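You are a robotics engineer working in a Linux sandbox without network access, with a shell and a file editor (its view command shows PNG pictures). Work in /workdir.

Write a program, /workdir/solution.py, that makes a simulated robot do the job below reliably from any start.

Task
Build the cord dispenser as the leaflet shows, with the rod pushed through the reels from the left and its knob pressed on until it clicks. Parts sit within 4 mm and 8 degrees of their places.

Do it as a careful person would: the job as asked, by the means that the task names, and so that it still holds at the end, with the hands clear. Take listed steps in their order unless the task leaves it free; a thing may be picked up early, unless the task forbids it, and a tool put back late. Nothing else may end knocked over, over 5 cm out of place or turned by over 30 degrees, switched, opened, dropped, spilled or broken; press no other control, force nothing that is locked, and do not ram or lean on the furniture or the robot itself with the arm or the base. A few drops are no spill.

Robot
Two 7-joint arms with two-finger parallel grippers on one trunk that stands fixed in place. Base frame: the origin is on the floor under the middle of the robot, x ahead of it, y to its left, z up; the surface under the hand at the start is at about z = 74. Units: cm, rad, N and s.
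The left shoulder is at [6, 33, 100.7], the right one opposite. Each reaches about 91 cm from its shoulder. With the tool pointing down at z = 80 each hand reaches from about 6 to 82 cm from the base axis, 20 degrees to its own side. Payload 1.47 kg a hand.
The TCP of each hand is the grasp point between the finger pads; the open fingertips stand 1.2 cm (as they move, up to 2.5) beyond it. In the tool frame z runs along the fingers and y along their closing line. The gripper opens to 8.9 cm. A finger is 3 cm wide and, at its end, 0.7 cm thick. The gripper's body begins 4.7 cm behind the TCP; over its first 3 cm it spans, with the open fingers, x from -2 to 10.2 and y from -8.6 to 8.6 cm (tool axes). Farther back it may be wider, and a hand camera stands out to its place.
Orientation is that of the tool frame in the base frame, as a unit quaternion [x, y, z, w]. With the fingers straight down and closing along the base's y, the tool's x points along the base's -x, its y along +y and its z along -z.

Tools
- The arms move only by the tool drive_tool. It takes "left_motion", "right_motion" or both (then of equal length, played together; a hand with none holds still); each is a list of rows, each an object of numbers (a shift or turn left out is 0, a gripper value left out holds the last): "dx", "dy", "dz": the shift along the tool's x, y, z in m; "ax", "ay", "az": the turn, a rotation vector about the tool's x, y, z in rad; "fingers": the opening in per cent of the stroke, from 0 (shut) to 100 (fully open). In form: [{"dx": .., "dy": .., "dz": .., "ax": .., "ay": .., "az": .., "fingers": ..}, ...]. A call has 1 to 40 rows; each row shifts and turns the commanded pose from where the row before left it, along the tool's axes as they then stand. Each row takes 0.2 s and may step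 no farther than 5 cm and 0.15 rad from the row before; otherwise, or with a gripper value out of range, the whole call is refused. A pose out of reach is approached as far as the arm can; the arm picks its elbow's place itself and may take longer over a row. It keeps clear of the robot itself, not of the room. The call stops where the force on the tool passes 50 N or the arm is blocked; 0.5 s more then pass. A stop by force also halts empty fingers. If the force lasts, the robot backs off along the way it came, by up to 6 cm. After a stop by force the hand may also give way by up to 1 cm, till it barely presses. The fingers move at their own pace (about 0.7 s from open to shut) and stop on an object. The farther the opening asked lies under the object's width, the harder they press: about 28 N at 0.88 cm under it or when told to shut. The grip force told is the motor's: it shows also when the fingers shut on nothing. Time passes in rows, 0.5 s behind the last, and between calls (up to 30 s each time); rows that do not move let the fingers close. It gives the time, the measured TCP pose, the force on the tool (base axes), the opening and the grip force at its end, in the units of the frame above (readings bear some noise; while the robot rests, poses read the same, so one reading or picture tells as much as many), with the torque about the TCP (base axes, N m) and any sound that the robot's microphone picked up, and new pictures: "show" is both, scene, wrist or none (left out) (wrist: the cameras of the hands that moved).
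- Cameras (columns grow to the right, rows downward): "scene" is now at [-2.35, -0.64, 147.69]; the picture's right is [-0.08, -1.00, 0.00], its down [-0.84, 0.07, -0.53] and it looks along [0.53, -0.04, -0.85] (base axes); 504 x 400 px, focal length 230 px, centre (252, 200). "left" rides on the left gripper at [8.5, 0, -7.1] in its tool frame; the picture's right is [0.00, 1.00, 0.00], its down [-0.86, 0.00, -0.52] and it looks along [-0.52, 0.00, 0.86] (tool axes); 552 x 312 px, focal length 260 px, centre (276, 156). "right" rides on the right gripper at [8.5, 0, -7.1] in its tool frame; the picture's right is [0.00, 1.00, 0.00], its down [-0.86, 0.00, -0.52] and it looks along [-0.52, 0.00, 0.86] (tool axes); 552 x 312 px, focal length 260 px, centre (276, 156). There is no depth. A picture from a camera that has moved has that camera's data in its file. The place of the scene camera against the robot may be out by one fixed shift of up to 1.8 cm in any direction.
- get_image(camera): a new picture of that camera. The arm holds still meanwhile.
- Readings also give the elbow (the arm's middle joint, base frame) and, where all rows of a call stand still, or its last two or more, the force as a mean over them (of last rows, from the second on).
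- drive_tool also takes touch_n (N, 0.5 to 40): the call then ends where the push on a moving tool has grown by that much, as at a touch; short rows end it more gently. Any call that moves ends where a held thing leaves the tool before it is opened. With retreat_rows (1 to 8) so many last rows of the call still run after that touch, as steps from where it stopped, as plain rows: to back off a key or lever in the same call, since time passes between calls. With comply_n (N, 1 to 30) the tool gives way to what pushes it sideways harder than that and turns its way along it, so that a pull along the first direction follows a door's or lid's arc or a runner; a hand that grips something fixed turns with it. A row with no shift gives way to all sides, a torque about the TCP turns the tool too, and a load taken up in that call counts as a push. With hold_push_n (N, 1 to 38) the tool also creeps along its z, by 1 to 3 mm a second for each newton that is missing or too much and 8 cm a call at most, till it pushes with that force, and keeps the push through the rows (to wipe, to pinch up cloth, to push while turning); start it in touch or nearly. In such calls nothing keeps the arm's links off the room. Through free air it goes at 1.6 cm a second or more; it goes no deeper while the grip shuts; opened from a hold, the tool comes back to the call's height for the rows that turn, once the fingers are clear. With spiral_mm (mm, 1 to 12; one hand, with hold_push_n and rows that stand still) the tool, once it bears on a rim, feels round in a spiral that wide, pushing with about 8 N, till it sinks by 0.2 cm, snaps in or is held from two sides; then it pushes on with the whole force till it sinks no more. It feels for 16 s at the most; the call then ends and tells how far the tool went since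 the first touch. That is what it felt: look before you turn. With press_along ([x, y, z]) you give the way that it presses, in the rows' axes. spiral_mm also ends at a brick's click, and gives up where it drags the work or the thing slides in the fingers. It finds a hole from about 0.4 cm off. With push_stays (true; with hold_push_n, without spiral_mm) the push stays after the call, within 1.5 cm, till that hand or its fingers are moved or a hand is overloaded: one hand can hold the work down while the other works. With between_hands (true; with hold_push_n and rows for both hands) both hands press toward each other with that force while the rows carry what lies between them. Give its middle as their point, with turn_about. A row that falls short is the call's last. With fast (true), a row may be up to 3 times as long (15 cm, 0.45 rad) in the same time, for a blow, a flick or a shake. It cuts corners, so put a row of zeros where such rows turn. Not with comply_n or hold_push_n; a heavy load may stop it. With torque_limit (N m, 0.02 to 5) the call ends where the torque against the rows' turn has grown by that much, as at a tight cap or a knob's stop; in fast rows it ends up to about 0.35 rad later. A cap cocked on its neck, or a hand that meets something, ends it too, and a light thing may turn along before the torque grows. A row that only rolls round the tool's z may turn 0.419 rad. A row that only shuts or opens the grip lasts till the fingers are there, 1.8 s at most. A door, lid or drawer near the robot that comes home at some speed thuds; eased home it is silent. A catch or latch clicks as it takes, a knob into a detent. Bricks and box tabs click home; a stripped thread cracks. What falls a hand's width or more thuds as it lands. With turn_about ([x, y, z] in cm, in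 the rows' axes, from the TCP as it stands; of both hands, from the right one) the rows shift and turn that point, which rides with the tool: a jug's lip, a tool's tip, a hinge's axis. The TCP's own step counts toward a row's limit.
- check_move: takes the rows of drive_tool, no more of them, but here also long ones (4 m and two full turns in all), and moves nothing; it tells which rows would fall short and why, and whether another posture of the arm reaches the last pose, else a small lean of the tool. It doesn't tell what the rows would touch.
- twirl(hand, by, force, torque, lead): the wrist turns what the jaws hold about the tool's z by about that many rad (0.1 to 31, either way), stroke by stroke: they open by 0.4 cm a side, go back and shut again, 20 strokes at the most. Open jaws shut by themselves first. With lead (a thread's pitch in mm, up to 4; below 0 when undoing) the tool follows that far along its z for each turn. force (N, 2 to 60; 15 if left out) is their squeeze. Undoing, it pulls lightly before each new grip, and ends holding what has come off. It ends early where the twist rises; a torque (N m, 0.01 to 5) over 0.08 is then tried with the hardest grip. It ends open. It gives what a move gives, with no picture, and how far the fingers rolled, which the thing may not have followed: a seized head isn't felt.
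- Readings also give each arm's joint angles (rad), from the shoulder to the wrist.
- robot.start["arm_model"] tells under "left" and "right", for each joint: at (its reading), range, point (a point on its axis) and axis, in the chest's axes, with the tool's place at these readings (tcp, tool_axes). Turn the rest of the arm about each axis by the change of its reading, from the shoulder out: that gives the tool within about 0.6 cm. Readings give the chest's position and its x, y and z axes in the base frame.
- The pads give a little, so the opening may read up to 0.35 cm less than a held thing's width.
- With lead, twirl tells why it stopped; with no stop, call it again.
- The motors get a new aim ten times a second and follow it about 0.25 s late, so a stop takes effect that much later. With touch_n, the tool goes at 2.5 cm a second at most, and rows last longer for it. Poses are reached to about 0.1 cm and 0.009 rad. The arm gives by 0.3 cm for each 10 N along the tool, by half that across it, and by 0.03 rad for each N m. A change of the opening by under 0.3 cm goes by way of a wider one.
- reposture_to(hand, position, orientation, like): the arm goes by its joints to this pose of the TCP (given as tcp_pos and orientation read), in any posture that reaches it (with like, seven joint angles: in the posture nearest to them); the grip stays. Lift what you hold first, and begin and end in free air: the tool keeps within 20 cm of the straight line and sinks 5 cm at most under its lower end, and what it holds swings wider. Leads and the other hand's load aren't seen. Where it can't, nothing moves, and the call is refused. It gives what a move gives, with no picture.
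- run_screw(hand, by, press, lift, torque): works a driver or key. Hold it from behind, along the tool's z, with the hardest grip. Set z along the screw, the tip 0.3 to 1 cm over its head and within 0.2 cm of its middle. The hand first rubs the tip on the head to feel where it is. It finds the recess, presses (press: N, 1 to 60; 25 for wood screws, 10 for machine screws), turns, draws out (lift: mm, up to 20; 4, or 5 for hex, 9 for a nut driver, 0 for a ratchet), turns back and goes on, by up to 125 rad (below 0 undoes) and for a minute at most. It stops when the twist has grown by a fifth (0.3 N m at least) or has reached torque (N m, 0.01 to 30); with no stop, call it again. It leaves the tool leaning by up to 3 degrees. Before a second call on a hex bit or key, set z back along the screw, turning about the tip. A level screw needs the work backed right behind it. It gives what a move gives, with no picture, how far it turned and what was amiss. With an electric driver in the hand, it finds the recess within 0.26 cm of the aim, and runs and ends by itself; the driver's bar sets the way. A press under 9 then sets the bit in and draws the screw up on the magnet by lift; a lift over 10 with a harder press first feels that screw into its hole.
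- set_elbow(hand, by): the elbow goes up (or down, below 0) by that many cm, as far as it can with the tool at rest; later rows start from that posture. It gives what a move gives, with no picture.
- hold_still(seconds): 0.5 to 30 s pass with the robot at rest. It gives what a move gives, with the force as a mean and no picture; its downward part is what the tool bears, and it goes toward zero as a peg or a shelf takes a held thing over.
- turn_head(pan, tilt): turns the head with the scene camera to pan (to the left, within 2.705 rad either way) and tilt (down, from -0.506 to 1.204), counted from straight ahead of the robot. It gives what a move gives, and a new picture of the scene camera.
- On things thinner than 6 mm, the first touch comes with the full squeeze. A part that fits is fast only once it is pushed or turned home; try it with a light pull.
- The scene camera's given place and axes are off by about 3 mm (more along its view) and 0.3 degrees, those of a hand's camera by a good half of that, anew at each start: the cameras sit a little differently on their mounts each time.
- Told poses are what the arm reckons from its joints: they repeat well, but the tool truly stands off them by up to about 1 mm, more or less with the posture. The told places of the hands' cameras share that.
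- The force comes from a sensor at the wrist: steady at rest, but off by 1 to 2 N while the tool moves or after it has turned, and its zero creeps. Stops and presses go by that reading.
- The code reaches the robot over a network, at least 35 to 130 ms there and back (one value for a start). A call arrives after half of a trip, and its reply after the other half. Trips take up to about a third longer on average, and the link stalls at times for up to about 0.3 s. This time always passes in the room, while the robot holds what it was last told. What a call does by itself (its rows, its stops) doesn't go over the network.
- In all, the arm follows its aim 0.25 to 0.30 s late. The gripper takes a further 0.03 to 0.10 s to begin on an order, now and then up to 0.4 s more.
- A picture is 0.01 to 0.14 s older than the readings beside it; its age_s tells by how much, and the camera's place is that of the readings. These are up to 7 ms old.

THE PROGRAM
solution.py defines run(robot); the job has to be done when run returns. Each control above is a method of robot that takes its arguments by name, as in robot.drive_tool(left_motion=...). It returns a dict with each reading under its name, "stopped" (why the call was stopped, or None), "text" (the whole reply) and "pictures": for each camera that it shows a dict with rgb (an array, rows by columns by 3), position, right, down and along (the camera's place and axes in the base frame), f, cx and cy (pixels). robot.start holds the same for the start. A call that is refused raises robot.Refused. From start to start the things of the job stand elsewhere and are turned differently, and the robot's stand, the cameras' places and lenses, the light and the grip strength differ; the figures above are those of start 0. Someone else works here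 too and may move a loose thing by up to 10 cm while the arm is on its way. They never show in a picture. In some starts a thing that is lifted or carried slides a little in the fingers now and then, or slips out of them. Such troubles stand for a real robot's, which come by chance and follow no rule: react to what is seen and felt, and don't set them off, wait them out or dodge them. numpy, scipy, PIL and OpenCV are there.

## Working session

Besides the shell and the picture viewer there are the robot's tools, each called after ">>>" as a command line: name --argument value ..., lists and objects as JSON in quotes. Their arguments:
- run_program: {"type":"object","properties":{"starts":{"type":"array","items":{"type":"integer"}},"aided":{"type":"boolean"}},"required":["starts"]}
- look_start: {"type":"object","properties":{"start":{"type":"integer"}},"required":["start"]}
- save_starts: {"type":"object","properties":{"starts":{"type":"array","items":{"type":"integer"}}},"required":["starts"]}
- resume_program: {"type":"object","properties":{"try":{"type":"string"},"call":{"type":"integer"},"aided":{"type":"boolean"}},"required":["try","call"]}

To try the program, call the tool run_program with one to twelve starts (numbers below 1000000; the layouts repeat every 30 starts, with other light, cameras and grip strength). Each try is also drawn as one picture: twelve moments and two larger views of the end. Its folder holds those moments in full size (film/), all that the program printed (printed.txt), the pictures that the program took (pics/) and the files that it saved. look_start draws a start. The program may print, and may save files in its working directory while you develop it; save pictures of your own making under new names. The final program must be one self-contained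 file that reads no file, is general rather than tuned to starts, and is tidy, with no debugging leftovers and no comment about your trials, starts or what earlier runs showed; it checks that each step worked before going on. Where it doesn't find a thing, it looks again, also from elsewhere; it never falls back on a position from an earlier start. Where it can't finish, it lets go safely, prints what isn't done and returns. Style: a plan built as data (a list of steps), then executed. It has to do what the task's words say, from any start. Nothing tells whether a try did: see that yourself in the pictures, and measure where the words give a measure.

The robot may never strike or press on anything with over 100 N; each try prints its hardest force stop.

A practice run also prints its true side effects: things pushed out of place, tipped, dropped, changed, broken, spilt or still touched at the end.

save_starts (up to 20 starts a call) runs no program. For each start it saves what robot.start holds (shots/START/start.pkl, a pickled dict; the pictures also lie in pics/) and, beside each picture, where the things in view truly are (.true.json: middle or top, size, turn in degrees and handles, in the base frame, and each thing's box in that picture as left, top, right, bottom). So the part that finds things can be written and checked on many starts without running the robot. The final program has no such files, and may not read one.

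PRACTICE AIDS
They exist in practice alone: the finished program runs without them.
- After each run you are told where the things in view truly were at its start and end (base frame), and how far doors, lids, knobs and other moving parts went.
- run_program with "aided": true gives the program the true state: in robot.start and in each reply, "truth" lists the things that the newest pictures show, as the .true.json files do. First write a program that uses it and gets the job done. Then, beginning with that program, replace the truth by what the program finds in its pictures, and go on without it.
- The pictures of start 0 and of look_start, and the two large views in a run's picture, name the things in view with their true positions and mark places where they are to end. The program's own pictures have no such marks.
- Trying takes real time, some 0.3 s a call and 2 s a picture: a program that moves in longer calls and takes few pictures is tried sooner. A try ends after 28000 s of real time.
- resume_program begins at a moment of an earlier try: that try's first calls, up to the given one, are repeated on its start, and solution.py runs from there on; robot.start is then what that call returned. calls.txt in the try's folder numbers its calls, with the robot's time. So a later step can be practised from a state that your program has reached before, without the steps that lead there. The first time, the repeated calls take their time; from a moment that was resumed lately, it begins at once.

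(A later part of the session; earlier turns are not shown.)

```bash
cd /workdir; sed -n '/=== step 4/,/=== step 5/p' runs/024_start14/dev.log | grep -v "^  view\|case\|fit " | cut -c1-170 | head -40; ls runs/024_start21/film | tail -4
```

```text
=== step 4 red reel in the left bay (after call 63)
> fetch red reel
> choose_way red reel
  way left->right z[-0.  0. -1.] w5.6 o7.8 cpu 3.9
> pick red reel
#64 t109.7 drive r n23 {} p[ 34.03 -56.04  97.99] F[-1.4 -1.   0.4] o8.87 g0.0 q3=-0.33 q7=1.00   
#65 t110.7 drive r n2 {} p[ 34.04 -55.99  98.02] F[-1.7 -0.9  0.9] o8.87 g0.1 q3=-0.33 q7=1.00   
#66 t116.6 drive l n25 {} p[ 26.47 -27.75  85.16] F[0.3 0.1 0.3] o7.8 g0.1 q3=0.57 q7=0.17   
#67 t118.0 repos l n0 {} p[ 26.42 -27.85  85.15] F[ 0.2  0.1 -0.1] o7.8 g0.1 q3=0.01 q7=-0.05   
#68 t119.1 drive l n2 {} p[ 26.37 -27.78  84.43] F[0.2 0.4 0. ] o7.8 g0.1 q3=0.01 q7=-0.05   
#70 t120.5 drive l n1 {} p[ 26.5  -27.7   82.34] F[0.  0.3 0. ] o7.8 g0.1 q3=0.01 q7=-0.06   
#71 t123.8 drive l n13 {'touch_n': 5} p[ 26.46 -27.68  76.39] F[ 0.  -0.2  0.1] o7.8 g0.0 q3=0.02 q7=-0.05   
#73 t125.4 drive l n2 {} p[ 26.46 -27.69  76.43] F[0.3 0.  0.1] o5.56 g27.2 q3=0.02 q7=-0.05   
#74 t126.8 drive l n4 {} p[ 26.45 -27.7   78.95] F[ 0.2 -0.2 -0.5] o5.56 g28.3 q3=0.02 q7=-0.05   
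> pass_on red reel
#75 t134.3 drive l n34 {} p[53.55  0.83 85.83] F[ 3.9 -2.8  2.1] o5.53 g26.1 q3=-0.31 q7=2.34   
#76 t135.4 drive l n2 {} p[53.57  0.86 83.45] F[ 4.  -2.7  2.3] o5.53 g26.5 q3=-0.33 q7=2.30   
    held1 red reel [0.67] first 0.67 n1 moved [0. 0. 0.] nominal+ [0. 0. 0.] rot [0. 0. 0.] err[-0.03  0.05 -0.01]
#78 t141.4 drive r n25 {} p[53.6  -4.62 91.11] F[-2.  -1.2  0.9] o7.8 g0.0 q3=0.19 q7=1.53   
#79 t142.4 drive r n2 {} p[53.57 -4.66 91.04] F[-2.  -0.6  0.9] o7.8 g0.0 q3=0.19 q7=1.52   
#81 t145.4 drive r n11 {'touch_n': 5} p[53.56 -2.22 86.82] F[-0.1  0.  -0.2] o7.8 g0.1 q3=0.21 q7=1.50   
#83 t147.6 drive r n7 {'touch_n': 5} p[53.53 -0.73 84.21] F[ 0.3 -0.3 -0.2] o7.8 g0.1 q3=0.23 q7=1.50   
#84 t149.0 drive r n2 {} p[53.56 -0.76 84.24] F[ 0.6 -0.4  0.1] o5.47 g27.8 q3=0.23 q7=1.50   
#85 t150.3 drive l n2 {} p[53.55  0.84 83.46] F[ 4.1 -2.6  2.4] o7.8 g0.0 q3=-0.33 q7=2.30   
#86 t151.4 drive l n2 {} p[53.49  7.81 87.52] F[ 4.  -2.6  2.6] o7.84 g0.0 q3=-0.41 q7=2.33   
> line_up red reel
#87 t155.5 drive l n16 {} p[24.7  20.62 97.69] F[ 0.3 -0.5  0.1] o8.87 g0.1 q3=-0.04 q7=2.15 STOP row 16 (left hand): the arm was blocked (forearm on something outside); 
#88 t157.4 drive l n2 {} p[24.09 20.99 97.72] F[ 0.1 -0.3  0.2] o8.87 g0.1 q3=0.04 q7=2.12 STOP row 2 (left hand): the arm was blocked (forearm on something outside); the
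!!! the left hand did not get through (stopped in row 2 (left hand): the arm was blocked (forearm on something outside); the commanded pose is now the measured one)
> recover
#89 t158.4 drive r n2 {} p[53.57 -0.7  87.82] F[ 0.1 -0.1 -0.9] o5.47 g27.9 q3=0.21 q7=1.56   
=== step 4 red reel in the left bay (after call 89)
> fetch red reel
> line_up red reel
#90 t160.6 drive r n7 {} p[41.7   7.95 86.92] F[ 0.4  0.2 -0.3] o5.47 g27.4 q3=0.11 q7=2.42   
#91 t161.7 drive r n2 {} p[41.73  7.92 86.93] F[ 0.5  0.  -0.4] o5.47 g28.1 q3=0.11 q7=2.42   
> watch red reel
#92 t164.1 drive l n9 {} p[39.7  17.15 89.6 ] F[ 1.3 -0.4  1. ] o8.87 g0.0 q3=-0.36 q7=1.77   
#93 t165.2 drive l n2 {} p[39.65 17.13 89.62] F[ 1.2 -0.7  0.9] o8.87 g0.0 q3=-0.36 q7=1.77   
    held2 red reel [0.78] first 0.78 n1 moved [-0.04 -0.    0.06] nominal+ [-0.04 -0.    0.06] rot [-0.    0.15  0.12] err[ 0.04 -0.06 -0.01]
08_265s.png
09_336s.png
10_417s.png
11_497s.png
```

View /workdir/runs/024_start21/film.png

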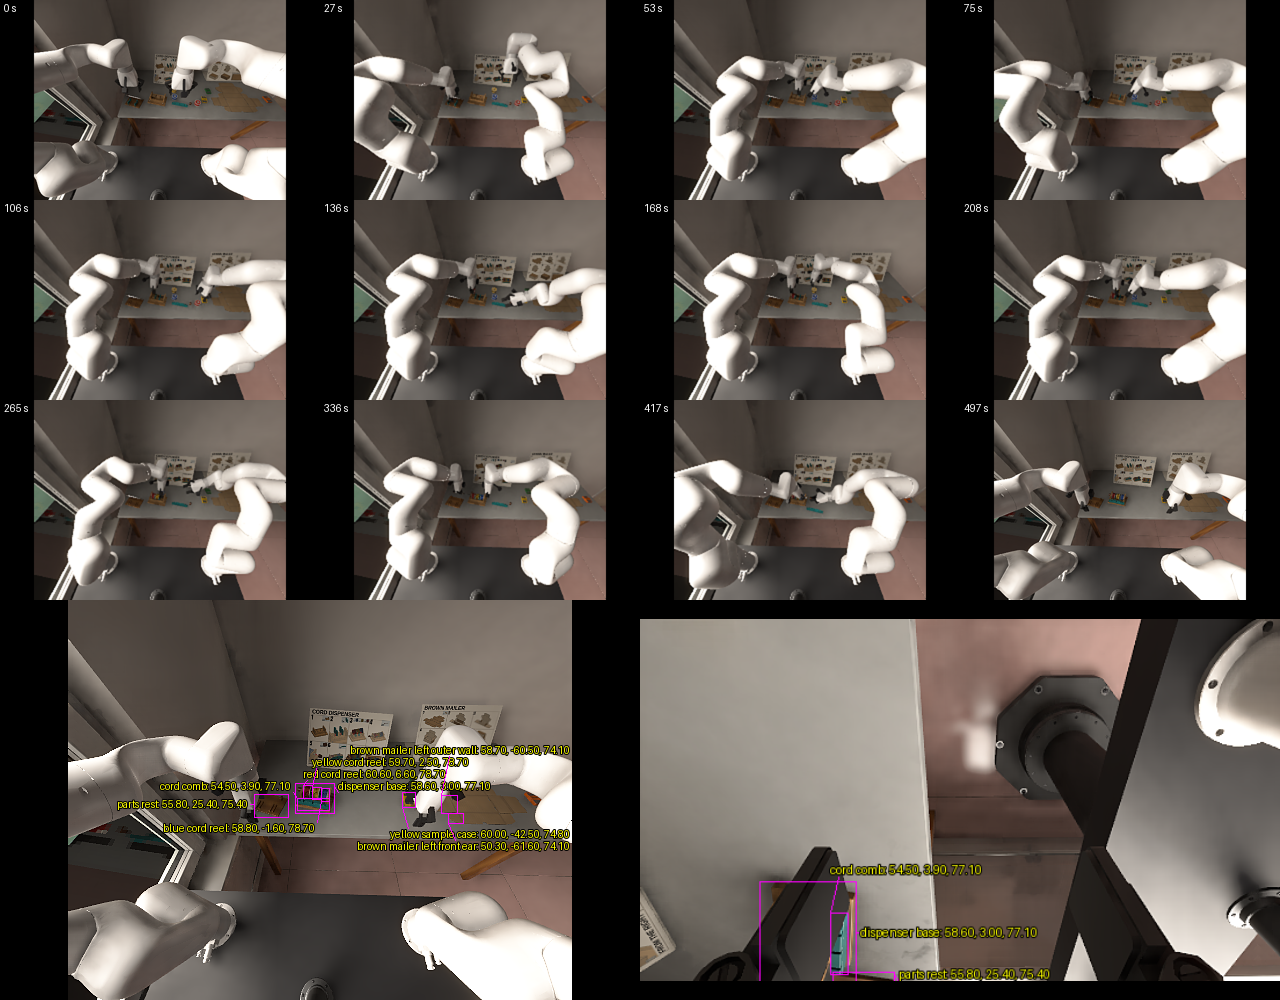

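```bash
cd /workdir; grep -h "reviewed knob\|snap" runs/024_start21/dev.log; grep -l "blocked" runs/*/dev.log; wc -l dev/src/*
```

```text
#256 t439.0 drive r n4 {'touch_n': 20} p[57.63 -7.22 79.19] F[-2.7 -8.3  2.2] o2.12 g27.5 q3=0.05 q7=-2.54  {} ['heard: snap']
    reviewed knob [0.56, 0.49, 0.4] off [ 0.14 -0.05 -0.02] err[-0.08  0.01 -0.04]
runs/018_start2/dev.log
runs/024_start14/dev.log
   96 dev/src/1_geometry.py
  192 dev/src/2_shapes.py
  398 dev/src/3_vision.py
  147 dev/src/4_arms.py
  184 dev/src/5_world.py
   56 dev/src/6_grips.py
  498 dev/src/7_hands.py
  395 dev/src/8_job.py
 1966 total
```

```bash
cd /workdir; cat dev/src/1_geometry* dev/src/2_shapes* dev/src/4_arms*
```

```text
"""Builds the cord dispenser: base, dividers, reels, rod, knob and comb, in the leaflet's order.

Lengths are in cm and angles in rad. A pose is a 4 x 4 matrix. Parts are found by fitting their
shapes to the pictures of the hand cameras, which are first calibrated on their own fingers.
"""
import collections
import contextlib
import functools
import itertools

import cv2
import numpy as np
from scipy.spatial import ConvexHull
from scipy.spatial.transform import Rotation

PI = np.pi
TABLE = 74.0
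TABLE_AREA = ((15.0, 95.0), (-60.0, 52.0))
X, Y, Z = np.eye(3)


class Trouble(Exception):
    """A step did not work out and has to be tried again."""


def first(pair):
    return pair[0]


# ---------------------------------------------------------------- poses

def unit(v):
    return np.asarray(v, float) / np.linalg.norm(v)


def pose(position=(0, 0, 0), axes=np.eye(3)):
    out = np.eye(4)
    out[:3, :3], out[:3, 3] = axes, position
    return out


def shift(x=0.0, y=0.0, z=0.0):
    return pose((x, y, z))


def turn(axis, by=1.0):
    return pose(axes=cv2.Rodrigues(np.asarray(axis, float) * by)[0])


def inverse(a):
    return pose(-a[:3, :3].T @ a[:3, 3], a[:3, :3].T)


def apply(a, points):
    return np.asarray(points, float) @ a[:3, :3].T + a[:3, 3]


def turn_between(a, b):
    """The rotation vector, in the axes of a, that takes a to b."""
    return Rotation.from_matrix(a[:3, :3].T @ b[:3, :3]).as_rotvec()


def angle(a, b):
    return float(np.linalg.norm(turn_between(a, b)))


def gap(a, b):
    return float(np.linalg.norm(a[:3, 3] - b[:3, 3]))


def alike(a, b, distance, swing):
    return gap(a, b) < distance and angle(a, b) < swing


def heading(a):
    return float(np.arctan2(a[1, 0], a[0, 0]))


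def wrap(yaw):
    return (yaw + PI) % (2 * PI) - PI


def blend(a, b, share):
    between = a @ turn(turn_between(a, b), share)
    return pose(a[:3, 3] + share * (b[:3, 3] - a[:3, 3]), between[:3, :3])


def frame(origin, z, x_hint):
    """The pose at origin with the given z axis and its x axis nearest to x_hint."""
    z = unit(z)
    y = unit(np.cross(z, x_hint))
    return pose(origin, np.column_stack([np.cross(y, z), y, z]))


DOWN = turn(Y, PI)


# ---------------------------------------------------------------- shapes

class Block:
    """A convex solid."""

    def __init__(self, corners):
        self.corners = np.asarray(corners, float)
        planes = ConvexHull(self.corners).equations
        self.planes = planes[np.unique(planes.round(4) + 0.0, axis=0, return_index=True)[1]]
        self.middle = self.corners.mean(0)
        self.radius = np.linalg.norm(self.corners - self.middle, axis=1).max()

    def distance(self, points):
        return (points @ self.planes[:, :3].T + self.planes[:, 3]).max(1)

    def outside(self, points):
        """How far all the points lie beyond one face."""
        return (points @ self.planes[:, :3].T + self.planes[:, 3]).min(0).max()

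    def edges(self):
        on = np.abs(self.corners @ self.planes[:, :3].T + self.planes[:, 3]) < 1e-3
        return [(self.corners[i], self.corners[j]) for i, j in itertools.combinations(range(len(on)), 2)
                if (on[i] & on[j]).sum() >= 2]

    def hides(self, points, eye, skin):
        start = points @ self.planes[:, :3].T + self.planes[:, 3] + skin
        rate = (eye - points) @ self.planes[:, :3].T + 1e-12
        enter = np.where(rate < 0, -start / rate, 0).max(1)
        leave = np.where(rate > 0, -start / rate, 1).min(1)
        return np.maximum(enter, 0) < np.minimum(leave, 1)


def box(xs, ys, zs):
    return Block(list(itertools.product(xs, ys, zs)))


def both(half, middle=0.0):
    return middle - half, middle + half


def line(a, b, spacing=0.35):
    """Rows of point and tangent along a straight edge."""
    a, b = np.asarray(a, float), np.asarray(b, float)
    count = max(2, int(np.linalg.norm(b - a) / spacing))
    share = (np.arange(count)[:, None] + 0.5) / count
    return np.hstack([a + share * (b - a), np.tile(unit(b - a), (count, 1))])


def ring(radius, z, count=0, place=np.eye(4)):
    """Rows of point and tangent along a circle round the z axis of place."""
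    count = count or max(14, int(radius * 20))
    t = np.arange(count) * 2 * PI / count
    c, s, zero = np.cos(t), np.sin(t), np.zeros(count)
    return np.hstack([apply(place, np.c_[radius * c, radius * s, zero + z]), np.c_[-s, c, zero] @ place[:3, :3].T])


class Shape:
    """Blocks with sharp edges, cones (z0, r0, z1, r1) round the z axis, and further visible edges.

    paint holds the convex pieces that bear its colour, stances its poses on the table (the usual one first)
    and period the turn about its z after which it looks the same (0 if it is round).
    """

    def __init__(self, colour, blocks=(), cones=(), marks=(), paint=None, stances=(np.eye(4),), period=0.0):
        self.colour, self.cones, self.stances, self.period = colour, cones, stances, period
        edges = list(marks)
        for block in blocks:
            rows = np.vstack([line(a, b) for a, b in block.edges()])
            for other in blocks:
                if other is not block:
                    rows = rows[other.distance(rows[:, :3]) > 0.01]
            edges.append(rows)
        self.edges = np.vstack(edges)
        self.blocks = list(blocks) + [Block(np.vstack([ring(r0, z0, 16), ring(r1, z1, 16)])[:, :3])
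                                      for z0, r0, z1, r1 in cones]
        self.corners = np.vstack([block.corners for block in self.blocks])
        self.middle = (self.corners.min(0) + self.corners.max(0)) / 2
        self.radius = np.linalg.norm(self.corners - self.middle, axis=1).max()
        self.paint = paint or [block.corners for block in self.blocks]
        self.painted = ConvexHull(np.vstack(self.paint)).area / 4
        self.paint_middle = np.vstack(self.paint).mean(0)
        rim = self.edges[self.edges[:, 2] < np.vstack(self.paint)[:, 2].max() + 0.2][::4, :3]
        self.paint_probes = np.vstack([self.paint_middle, 0.8 * rim + 0.2 * self.paint_middle])

    def settled(self, place):
        """The pose at the height at which the shape rests on the table, if it is turned as in one of its stances."""
        for stance in self.stances:
            if abs(stance[2, 2] - place[2, 2]) < 0.05 and abs(TABLE + stance[2, 3] - place[2, 3]) < 0.35:
                return shift(z=TABLE + stance[2, 3] - place[2, 3]) @ place
        return place

    def outline(self, eye):
        """All edges, with the cones' contours as seen from eye."""
        rows = [self.edges]
        away = max(np.hypot(eye[0], eye[1]), 1e-6)
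        toward = np.array([eye[0], eye[1], 0]) / away
        for z0, r0, z1, r1 in self.cones:
            cos = (r0 + (r1 - r0) * (eye[2] - z0) / (z1 - z0)) / away
            if abs(cos) < 1:
                for side in (1, -1):
                    out = cos * toward + side * np.sqrt(1 - cos * cos) * np.cross(Z, toward)
                    rows.append(line(z0 * Z + r0 * out, z1 * Z + r1 * out, 0.25))
        return np.vstack(rows)


# The base's x points to its right, y to its back and z up from the table.
AXLE_Y, AXLE_Z = 1.15, 4.9
BEVEL_Z, FLOOR_Z, WALL_X, WALL_Z, RAIL_Y, RAIL_Z = 1.4, 1.6, 7.0, 6.2, 3.7, 3.3
SLOT_X, BAY_X, PIN_X, PIN_Y = 2.15, 4.27, 6.4, -4.25
REEL_R, REEL_W, REEL_Z = 2.8, 3.0, 4.6
ROD_LENGTH, KNOB_R, KNOB_LENGTH = 15.6, 1.1, 2.2
ALONG_AXLE = shift(0, AXLE_Y, AXLE_Z) @ turn(Y, PI / 2)
UPRIGHT = np.eye(4)


def base_shape():
    blocks, marks = [box(both(8.5), both(5.65), (0.15, BEVEL_Z))], []
    for s in (1, -1):
        blocks.append(box((6 * s, WALL_X * s), both(RAIL_Y, AXLE_Y), (BEVEL_Z, WALL_Z)))
        blocks.append(box(both(6), (AXLE_Y + 2.9 * s, AXLE_Y + RAIL_Y * s), (BEVEL_Z, RAIL_Z)))
        for span in ((-6, -SLOT_X - 0.44), both(SLOT_X - 0.44), (SLOT_X + 0.44, 6)):
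            blocks.append(Block([(x, AXLE_Y + y * s, z) for x in span
                                 for y, z in ((0.97, 1.48), (2.9, 1.48), (2.9, RAIL_Z))]))
        marks += [ring(0.54, 6 * s, place=ALONG_AXLE), ring(0.68, WALL_X * s, place=ALONG_AXLE)]
    return Shape("wood", blocks, marks=marks, period=2 * PI)


def divider_shape():
    spans = (((-2.85, -0.8), 3.7), ((-0.8, 0.8), 2.3), ((0.8, 2.85), 3.7))
    return Shape("teal", [box(both(0.4), ys, (0, top)) for ys, top in spans],
                 stances=[UPRIGHT, shift(z=0.4) @ turn(Y, PI / 2)], period=PI)


def comb_shape():
    teeth = [box((a * s, b * s), both(0.8), (2, 3)) for a, b in ((0.3, 3.95), (4.55, 5.5)) for s in (1, -1)]
    holes = [ring(0.34, z, place=shift(PIN_X * s)) for s in (1, -1) for z in (0, 2)]
    return Shape("teal", [box(both(7.4), both(0.8), (0, 2))] + teeth, marks=holes,
                 stances=[UPRIGHT, shift(z=0.8) @ turn(X, PI / 2)], period=PI)


def reel_shape(colour):
    half, inner = REEL_W / 2, REEL_W / 2 - 0.23
    faces = [ring(r, z) for r in (REEL_R, 2.4, 1.1, 0.76) for z in both(half)]
    faces += [ring(r, z) for r in (REEL_R, 2.6) for z in both(inner)]
    cones = [(-half, REEL_R, -inner, REEL_R), (-inner, 2.6, inner, 2.6), (inner, REEL_R, half, REEL_R)]
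    paint = [np.vstack([ring(2.5, z, 16) for z in both(half - 0.1)])[:, :3]]
    return Shape(colour, cones=cones, marks=faces, paint=paint, stances=[shift(z=half)])


def knob_shape(cones, marks, stances, radius=KNOB_R, length=KNOB_LENGTH, bevel=0.35):
    """The knob and the rod's head have their open face at z = 0 and their closed end below it."""
    own = [(-length, radius - 0.28, bevel - length, radius), (bevel - length, radius, 0, radius)]
    rims = [ring(radius - 0.28, -length), ring(radius, bevel - length), ring(radius, 0)]
    return Shape("brown", cones=own + cones, marks=rims + marks, paint=[np.vstack(rims)[:, :3]], stances=stances)


def leaflet_print():
    """Points on the leaflet's leaning sheet, and for each whether a strongly coloured drawing covers it."""
    drawings = (((-19, -11), (16.5, 21)), ((-7.5, -2.5), (17.5, 22.5)), ((2, 7.5), (19.2, 22.5)),
                ((-14.7, -12.6), (4.8, 7)), ((-12.6, -10.4), (11.4, 13.4)), ((-7.2, -1), (4.9, 7.3)),
                ((1.3, 9.2), (4.3, 9.2)), ((11, 19.5), (3.6, 9.2)))
    grid = list(itertools.product(np.arange(-22, 23, 1.7), np.arange(0.5, 24, 1.7)))
    drawn = [any(a < u < b and c < v < d for (a, b), (c, d) in drawings) for u, v in grid]
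    return apply(shift(0, -9.15, 0.68) @ turn(X, 1.05), [(u, v, 0) for u, v in grid]), np.array(drawn)


def leaflet_shape():
    section = ((-10.3, 0), (-10.3, 1), (4.8, 27.5), (6.5, 27.5), (10, 0))
    return Shape("print", [Block([(x, y, z) for x in both(22) for y, z in section])], period=2 * PI)


SHAPES = {
    "base": base_shape(),
    "red reel": reel_shape("red"),
    "yellow reel": reel_shape("yellow"),
    "blue reel": reel_shape("blue"),
    "yellow case": Shape("yellow", [box(both(3.8), both(2.3), (0, 1.7))], period=PI),
    "green case": Shape("green", [box(both(3.8), both(2.3), (0, 1.7))], period=PI),
    "comb": comb_shape(),
    "rest": Shape("brown", [box(both(7.5), both(5.5), (0, 0.8))], period=2 * PI),
    "first divider": divider_shape(),
    "second divider": divider_shape(),
    "rod": knob_shape([(0, 0.49, ROD_LENGTH - 0.7, 0.49), (ROD_LENGTH - 0.7, 0.49, ROD_LENGTH, 0.18)],
                      [ring(0.18, ROD_LENGTH, 8)], [shift(z=KNOB_R) @ turn(Y, PI / 2 + 0.04)]),
    "knob": knob_shape([], [ring(0.52, 0)], [DOWN, shift(z=KNOB_R) @ turn(Y, PI / 2)]),
    "leaflet": leaflet_shape(),
}
ROD_HEAD = knob_shape([], [], [], radius=1.07, length=2.15, bevel=0.3)
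ON_REST = {"first divider": shift(3.5, -2.27, 0.8), "second divider": shift(-3.5, -2.27, 0.8),
           "rod": shift(-7.9, 3.7, 2.7) @ turn(Y, PI / 2)}



# ---------------------------------------------------------------- arms

STROKE = 8.88
HAND_BLOCKS = [box((2, 10.3), both(4.6), (-11, -4.7)), box(both(3.9), both(5.5), (-16, -9)),
               box(both(5), both(5), (-32, -16))]


@functools.cache
def hand_blocks(opening):
    return finger_blocks(opening) + HAND_BLOCKS


class Arm:
    """One arm: its joints, its latest readings, the pose that it aims at and its camera's mount."""

    def __init__(self, name, start):
        model = start["arm_model"][name]
        chest = pose(start["chest position"], Rotation.from_matrix(np.transpose(start["chest axes"])).as_matrix())
        self.name, self.side = name, 1 if name == "left" else -1
        self.zero, self.limits = np.array(model["at"]), np.array(model["range"])
        self.points = apply(chest, model["point"])
        self.axes = np.array([unit(axis) for axis in model["axis"]]) @ chest[:3, :3].T
        self.home = chest @ pose(model["tcp"], Rotation.from_matrix(np.transpose(model["tool_axes"])).as_matrix())
        self.mount = CAMERA_MOUNT
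        self.read(start)
        self.aim = self.tool

    def read(self, reply):
        self.tool = pose(reply[self.name + "_tcp_pos"], Rotation.from_quat(reply[self.name + "_orientation"]).as_matrix())
        self.opening = reply[self.name + "_opening"]
        self.force = np.array(reply[self.name + "_force"])
        self.joints = np.array(reply[self.name + "_joint angles"])

    def chain(self, joints):
        """The tool's pose, and each joint's point and axis."""
        link, points, axes = np.eye(4), [], []
        for point, axis, change in zip(self.points, self.axes, joints - self.zero):
            points.append(apply(link, point))
            axes.append(link[:3, :3] @ axis)
            spin = cv2.Rodrigues(axis * change)[0]
            link = link @ pose(point - spin @ point, spin)
        return link @ self.home, np.array(points), np.array(axes)

    def solve_from(self, goal, joints):
        for step in range(45):
            tool, points, axes = self.chain(joints)
            error = np.r_[(goal[:3, 3] - tool[:3, 3]) / 30, tool[:3, :3] @ turn_between(tool, goal)]
            jacobian = np.vstack([np.cross(axes, tool[:3, 3] - points).T / 30, axes.T])
            solver = jacobian.T @ np.linalg.inv(jacobian @ jacobian.T + 1e-3 * np.eye(6))
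            upright = -0.4 * joints[2] * np.eye(7)[2] * (step < 35)
            change = solver @ error + upright - solver @ jacobian @ upright
            if np.abs(change).max() < 2e-3:
                break
            joints = np.clip(joints + change * min(1, 0.5 / np.abs(change).max()),
                             self.limits[:, 0] + 0.1, self.limits[:, 1] - 0.1)
        return joints if np.linalg.norm(error) < 0.01 else None

    def solve(self, goal):
        """Joint angles that reach the pose with the elbow up, or None."""
        reach = goal[:3, 3] - 27 * goal[:3, 2] - self.points[1]
        swing = np.arctan2(reach[1], reach[0])
        roll = wrap(heading(goal @ DOWN) - swing - PI)
        for last in (self.side * roll, 2, -2):
            joints = self.solve_from(goal, np.array([-self.side * swing, 0, 0, 2.2, 0, 1.0, last]))
            if joints is not None and abs(joints[2]) < 0.5:
                return joints
        return None


def path_through(start, waypoints, step, spin):
    path = [start]
    for goal in waypoints:
        last = path[-1]
        count = int(np.ceil(max(gap(last, goal) / step, angle(last, goal) / spin, 1e-3)))
        path += [blend(last, goal, (k + 1) / count) for k in range(count)]
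    return path


def row_between(a, b, opening=None):
    values = np.r_[apply(inverse(a), b[:3, 3]) / 100, turn_between(a, b)]
    row = {key: float(value) for key, value in zip(("dx", "dy", "dz", "ax", "ay", "az"), values)}
    if opening is not None:
        row["fingers"] = float(np.clip(100 * opening / STROKE, 0, 100))
    return row


class Body:
    """The robot's controls, with poses in place of rows."""

    def __init__(self, robot):
        self.robot, self.sounds = robot, []
        self.left, self.right = self.arms = Arm("left", robot.start), Arm("right", robot.start)

    def other(self, arm):
        return self.right if arm is self.left else self.left

    def call(self, control, **arguments):
        try:
            reply = getattr(self.robot, control)(**arguments)
        except self.robot.Refused as refusal:
            raise Trouble(f"the robot refused {control}: {refusal}")
        for arm in self.arms:
            arm.read(reply)
        self.sounds.append(str(reply.get("heard", "")))
        return reply

    def drive(self, arm, waypoints, step=4.0, opening=None, still=0, **options):
        """Moves the tool in straight lines through the waypoints and gives the last reply."""
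        path = path_through(arm.aim, waypoints, step, 0.14)
        path += path[-1:] * still
        while True:
            part, path = path[:41], path[40:]
            rows = [row_between(a, b, opening) for a, b in zip(part, part[1:])]
            reply = self.call("drive_tool", **{arm.name + "_motion": rows}, **options)
            arm.aim = self.held_to_readings(arm, part[-1])
            for hand in self.arms if reply["stopped"] else ():
                hand.aim = hand.tool
            if "left the tool" in (reply["stopped"] or ""):
                raise Trouble("a part slipped out of the fingers")
            if "passed its limit" in (reply["stopped"] or ""):
                raise Trouble(f"the {arm.name} hand ran into something")
            if reply["stopped"] or len(path) < 2:
                return reply

    @staticmethod
    def held_to_readings(arm, aim):
        """The tool comes to rest within half a millimetre of its aim, so a larger gap corrects the aim."""
        offset = np.clip(aim[:3, 3] - arm.tool[:3, 3], -0.06, 0.06)
        twist = np.clip(turn_between(arm.tool, aim), -0.006, 0.006)
        return pose(offset) @ arm.tool @ turn(twist)

    def move(self, arm, *waypoints, **options):
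        """A move through free air, which has to arrive."""
        reply = self.drive(arm, waypoints, **options)
        if reply["stopped"] or not alike(arm.tool, waypoints[-1], 1, 0.06):
            raise Trouble(f"the {arm.name} hand did not get through ({reply['stopped'] or 'out of reach'})")
        return reply

    def reposture(self, arm, goal, joints):
        self.call("reposture_to", hand=arm.name, position=goal[:3, 3].tolist(), like=joints.tolist(),
                  orientation=Rotation.from_matrix(goal[:3, :3]).as_quat().tolist())
        arm.aim = self.held_to_readings(arm, goal)

    def set_fingers(self, arm, opening):
        return self.drive(arm, [arm.aim], opening=opening, still=1)
```

```bash
cd /workdir; cat dev/src/5_world* dev/src/6_grips*
```

```text
# ---------------------------------------------------------------- what stands where

EXACT, SURE, PLAUSIBLE, GONE = 0.7, 0.58, 0.45, 0.3
WALL_GAP = 8.0
OVER_BASE = box(both(8), both(5.2), (FLOOR_Z, 12))


def separation(first, second):
    """A lower bound of the distance between two lists of solids (pose, blocks); below 0 where they overlap."""
    least = 5.0
    for (place_a, blocks_a), (place_b, blocks_b) in itertools.product(first, second):
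        b_in_a, a_in_b = inverse(place_a) @ place_b, inverse(place_b) @ place_a
        middles = apply(b_in_a, [b.middle for b in blocks_b])
        radii = np.array([b.radius for b in blocks_b])
        for a in blocks_a:
            for k in np.flatnonzero(a.distance(middles) - radii < least):
                least = min(least, max(a.outside(apply(b_in_a, blocks_b[k].corners)),
                                       blocks_b[k].outside(apply(a_in_b, a.corners))))
    return least


def corners_of(solids):
    return np.vstack([apply(place, block.corners) for place, blocks in solids for block in blocks])


def lowest(solids):
    return corners_of(solids)[:, 2].min()


def mean_of(scores):
    scores = [score for score in scores if score is not None]
    return float(np.mean(scores)) if scores else None


class World:
    """Each known thing with its holder (None for the table, another thing's name or an arm) and its pose there."""

    def __init__(self, body):
        self.body, self.things = body, {name: ("rest", local) for name, local in ON_REST.items()}
        self.wall, self.front = max(arm.tool[1, 3] for arm in body.arms) + 14, 40.0
        self.fallen, self.last_seen = set(), {}

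    def holder(self, name):
        return self.things[name][0] if name in self.things else "unknown"

    def place(self, name):
        if name not in self.things:
            raise Trouble(f"the {name} is not where it was")
        holder, local = self.things[name]
        return local if holder is None else (holder.tool if isinstance(holder, Arm) else self.place(holder)) @ local

    def put(self, name, place, holder=None):
        anchor = UPRIGHT if holder is None else holder.tool if isinstance(holder, Arm) else self.place(holder)
        self.things[name] = (holder, inverse(anchor) @ place)

    def set_down(self, name, place):
        """Notes a part that lies on the table, or on the base and then turned as near to its seat as its looks allow."""
        if name != "base" and self.known("base"):
            base = self.place("base")
            if separation([(place, SHAPES[name].blocks)], [(base, [OVER_BASE])]) < 0:
                seat = base @ PARTS[name].seat
                return self.put(name, min((place @ same for same in PARTS[name].likenesses), key=lambda p: angle(p, seat)), "base")
        return self.put(name, SHAPES[name].settled(place))

    def forget(self, name):
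        """Drops a thing's place. If it did not stand on the table, it may now lie in any attitude."""
        if self.holder(name) is not None:
            self.fallen.add(name)
        self.last_seen[name] = self.place(name)
        del self.things[name]

    def load(self, holder):
        """What a thing or an arm carries, with the poses there."""
        return {name: local for name, (carrier, local) in self.things.items() if carrier == holder}

    def known(self, name):
        holder = self.holder(name)
        return holder is None or isinstance(holder, Arm) or (holder != "unknown" and self.known(holder))

    def solids(self, without=()):
        return [(self.place(name), SHAPES[name].blocks) for name in self.things
                if self.known(name) and name not in without and self.holder(name) not in without]

    def view(self, arm, picture):
        other = self.body.other(arm)
        screens = [(arm.tool, finger_blocks(arm.opening)), (other.tool, hand_blocks(other.opening))]
        return View(picture, arm.tool @ arm.mount, screens)

    def room(self, solids, without=()):
        """How far these solids stay from the wall and from all other things."""
        return min(self.wall - corners_of(solids)[:, 1].max(), separation(solids, self.solids(without)))

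    def fit(self, name, guess, views, spread=ON_TABLE, axes=np.eye(3), reaches=(5, 3, 2, 1.5)):
        """Fits a thing to the views from a guess: its score, None where it is out of sight, and its pose.

        Seen from the side, the gleam on the held rod's shaft outshines its outline, so that only its head counts.
        """
        held, load = isinstance(self.holder(name), Arm), self.load(name)
        shape = ROD_HEAD if held and name == "rod" else SHAPES[name]
        near = [(p, blocks) for p, blocks in self.solids([name]) if gap(p, guess) < 30]
        carried = [(guess @ local, SHAPES[part].blocks) for part, local in load.items()]
        place = refine(shape, guess, views, spread, axes, near + carried, reaches)
        group = [(shape, place)] + [(SHAPES[part], place @ local) for part, local in load.items()]
        trust = 0.9 if held and name != "rod" else 0.0
        own, *others = [mean_of(agreement(s, p, view, near + [(q, t.blocks) for t, q in group if q is not p], trust)
                                for view in views) for s, p in group]
        support = mean_of(others)
        return (own if own is None or support is None else 0.6 * own + 0.4 * support), place

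    def climb(self, name, view, best):
        """Fits a thing of the table from guesses round its best pose so far, as long as that gives a better one."""
        while True:
            start = best
            for x, y in itertools.product((-0.7, 0, 0.7), repeat=2):
                guess = shift(x, y) @ SHAPES[name].settled(start[1])
                score, place = self.fit(name, guess, [view], reaches=(8, 5, 3, 2, 1.5))
                if (score or 0) > best[0] + 0.04:
                    best = (score, place)
            if best is start:
                return best

    def nearby(self, name, view):
        """Fits a thing of the table at its known place, or a little off it."""
        best = self.fit(name, SHAPES[name].settled(self.place(name)), [view])
        return best if best[0] is None or best[0] > EXACT else self.climb(name, view, best)

    def search(self, name, view):
        """The best pose of a thing that stands on the table in this view, near its known place if it has one."""
        shape, best = SHAPES[name], (0.0, None)
        for guess in standing_poses(shape, view, self.solids([name])):
            if not self.known(name) or gap(guess, self.place(name)) < 14:
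                score, place = self.fit(name, guess, [view])
                if (score or 0) > best[0] and view.shows(shape, place) > 0.6:
                    best = (score, place)
        return self.climb(name, view, best) if best[0] > GONE else best

    def locate(self, name, views, hints):
        """The best pose of a thing in any attitude in two views, with its score; hints are poses worth trying."""
        shape, fits = SHAPES[name], [(0.0, None)]
        lookalikes = [(self.place(other), SHAPES[other].blocks) for other in self.things if self.known(other) and (
            name == "base" if other == "rest" else SHAPES[other].colour in (shape.colour, "print"))]
        for guess in hints + tumbled_poses(shape, views, lookalikes):
            score, place = self.fit(name, guess, views, LOOSE, reaches=(6, 4, 3, 2, 1.5))
            solid = [(place, shape.blocks)]
            height = lowest(solid) - TABLE
            floating = min(height, separation(solid, self.solids([name]))) if height > 0.4 else 0
            fits.append(((score or 0) - 0.3 * max(0, -height - 0.2, floating - 0.4), place))
        return max(fits, key=first)

    def follow(self, name, view, least=0.6):
        """Confirms a thing of the table at its place, or finds it elsewhere, or forgets it. True if it was seen."""
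        score, place = None, None
        if self.known(name) and view.shows(SHAPES[name], self.place(name)) > least:
            score, place = self.nearby(name, view)
        if (score or 0) < SURE and (name == "base" or name not in self.fallen):
            found, elsewhere = self.search(name, view)
            if found > max(SURE - 0.1 * (name == "base" and view.eye[2] > TABLE + 28), (score or 0) + 0.05):
                score, place = found, elsewhere
        if score is not None and score > PLAUSIBLE:
            self.put(name, place)
            return True
        if score is not None and score < GONE:
            self.forget(name)
        return False

    def observe(self, view):
        """Follows all that stands on the table and gives the names of what was seen."""
        seen = [name for name in SHAPES if name != "leaflet" and self.holder(name) in (None, "unknown")
                and self.follow(name, view)]
        if "rest" in seen:
            corners = corners_of(self.solids(["leaflet", *self.fallen]))
            self.wall, self.front = max(self.wall, corners[:, 1].max() + WALL_GAP), min(self.front, corners[:, 0].min())
        return seen

    def open_spots(self, name, near, wanted):
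        """Points of the table well away from its edges: first those with the wanted room round them, near a point."""
        spots = np.array([(x, y, TABLE + 0.7) for x in np.arange(self.front + 6, 70, 3)
                          for y in np.arange(-36, self.wall - 19, 3)])
        room = np.min([block.distance(apply(inverse(place), spots))
                       for place, blocks in self.solids([name]) for block in blocks], axis=0)
        cost = 0.15 * np.linalg.norm(spots[:, :2] - near[:2], axis=1) - np.minimum(room, wanted)
        return spots[cost.argsort(), :2]


# ---------------------------------------------------------------- grips and seats

Grip = collections.namedtuple("Grip", "tool width")
Part = collections.namedtuple("Part", "seat likenesses grips helps pinches")


def grips(tips, approach, closing, width, senses=(1, -1)):
    """Tool poses in a part's frame, with the middle of the fingertips at tips."""
    z = unit(approach)
    origin = np.asarray(tips) - z * fingertip(width)
    return [Grip(pose(origin, np.column_stack([np.cross(s * closing, z), s * closing, z])), width) for s in senses]


HALF_TURNS = [UPRIGHT, turn(Z, PI)]
SPINS = [turn(Z, spin) for spin in np.arange(24) * PI / 12]
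BY_HEAD = grips((0.9, 0, -2.1), X, Y, 2 * KNOB_R, [1])[0]


def pinches_across(z, width):
    return [((0, 0, z), spin[:3, 0], width) for spin in SPINS[:12]]


def divider_part(x):
    helps = [grip for s in (1, -1) for grip in grips((0.22 * s, 0, 1.85), s * X, Z, 3.7)]
    pinches = [((0, 0, 1.85), Y, 5.7)] + [((0, y, 1.85), axis, width) for y in (0, 1.6, -1.6)
                                          for axis, width in ((X, 0.8), (Z, 3.7))]
    return Part(shift(x, AXLE_Y, FLOOR_Z), HALF_TURNS, grips((0, 0, 2.2), -Z, Y, 5.7), helps, pinches)


def reel_part(x):
    helps = [grip for s in (1, -1) for grip in grips((0, 0, 1.25 * s), s * Z, X, 2 * REEL_R)]
    return Part(shift(x, AXLE_Y, REEL_Z) @ turn(Y, PI / 2), SPINS + [spin @ DOWN for spin in SPINS],
                grips((0.8, 0, 0), X, Y, 2 * REEL_R), helps, [((0, 0, 0), Z, REEL_W)] + pinches_across(0, 2 * REEL_R))


# Each part's seat in the base, the turns that leave it alike, the grips that fit it, the grips with which
# the other hand can pass it on, and the pinches (middle, closing line, width) that can lift it from anywhere.
PARTS = {
    "base": Part(UPRIGHT, [UPRIGHT], grips((0, AXLE_Y, 1.9), -Z, Y, 2 * RAIL_Y), [], []),
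    "first divider": divider_part(SLOT_X),
    "second divider": divider_part(-SLOT_X),
    "red reel": reel_part(-BAY_X),
    "yellow reel": reel_part(0),
    "blue reel": reel_part(BAY_X),
    "rod": Part(shift(-WALL_X) @ ALONG_AXLE, SPINS,
                grips((1, 0, 6), X + 0.27 * Z, Y, 1.0, [1]) + grips((0.62, 0, 6), X, Y, 1.0, [1]), [],
                [pinch for z in (3.5, 6, 8.5) for pinch in pinches_across(z, 1.0)]),
    "knob": Part(shift(WALL_X) @ ALONG_AXLE @ DOWN, SPINS,
                 grips((-0.8, 0, -1.05), Z - 0.47 * X, Y, 2 * KNOB_R, [1]) + grips((-0.9, 0, -2.1), -X, Y, 2 * KNOB_R, [-1]),
                 [], [((0, 0, -1.1), Z, KNOB_LENGTH)] + pinches_across(-1.0, 2 * KNOB_R)),
    "comb": Part(shift(0, PIN_Y, FLOOR_Z), HALF_TURNS, grips((0, 0, 1.8), -Z, Y, 1.6),
                 [grip for s in (1, -1) for x in (4.2, -4.2) for grip in grips((x, 0.6 * s, 1.5), s * Y, Z, 3.0)],
                 [((x, 0, 1.5), axis, width) for x in (0, 2.2, -2.2, 4.2, -4.2) for axis, width in ((Y, 1.6), (Z, 3.0))]),
}
```

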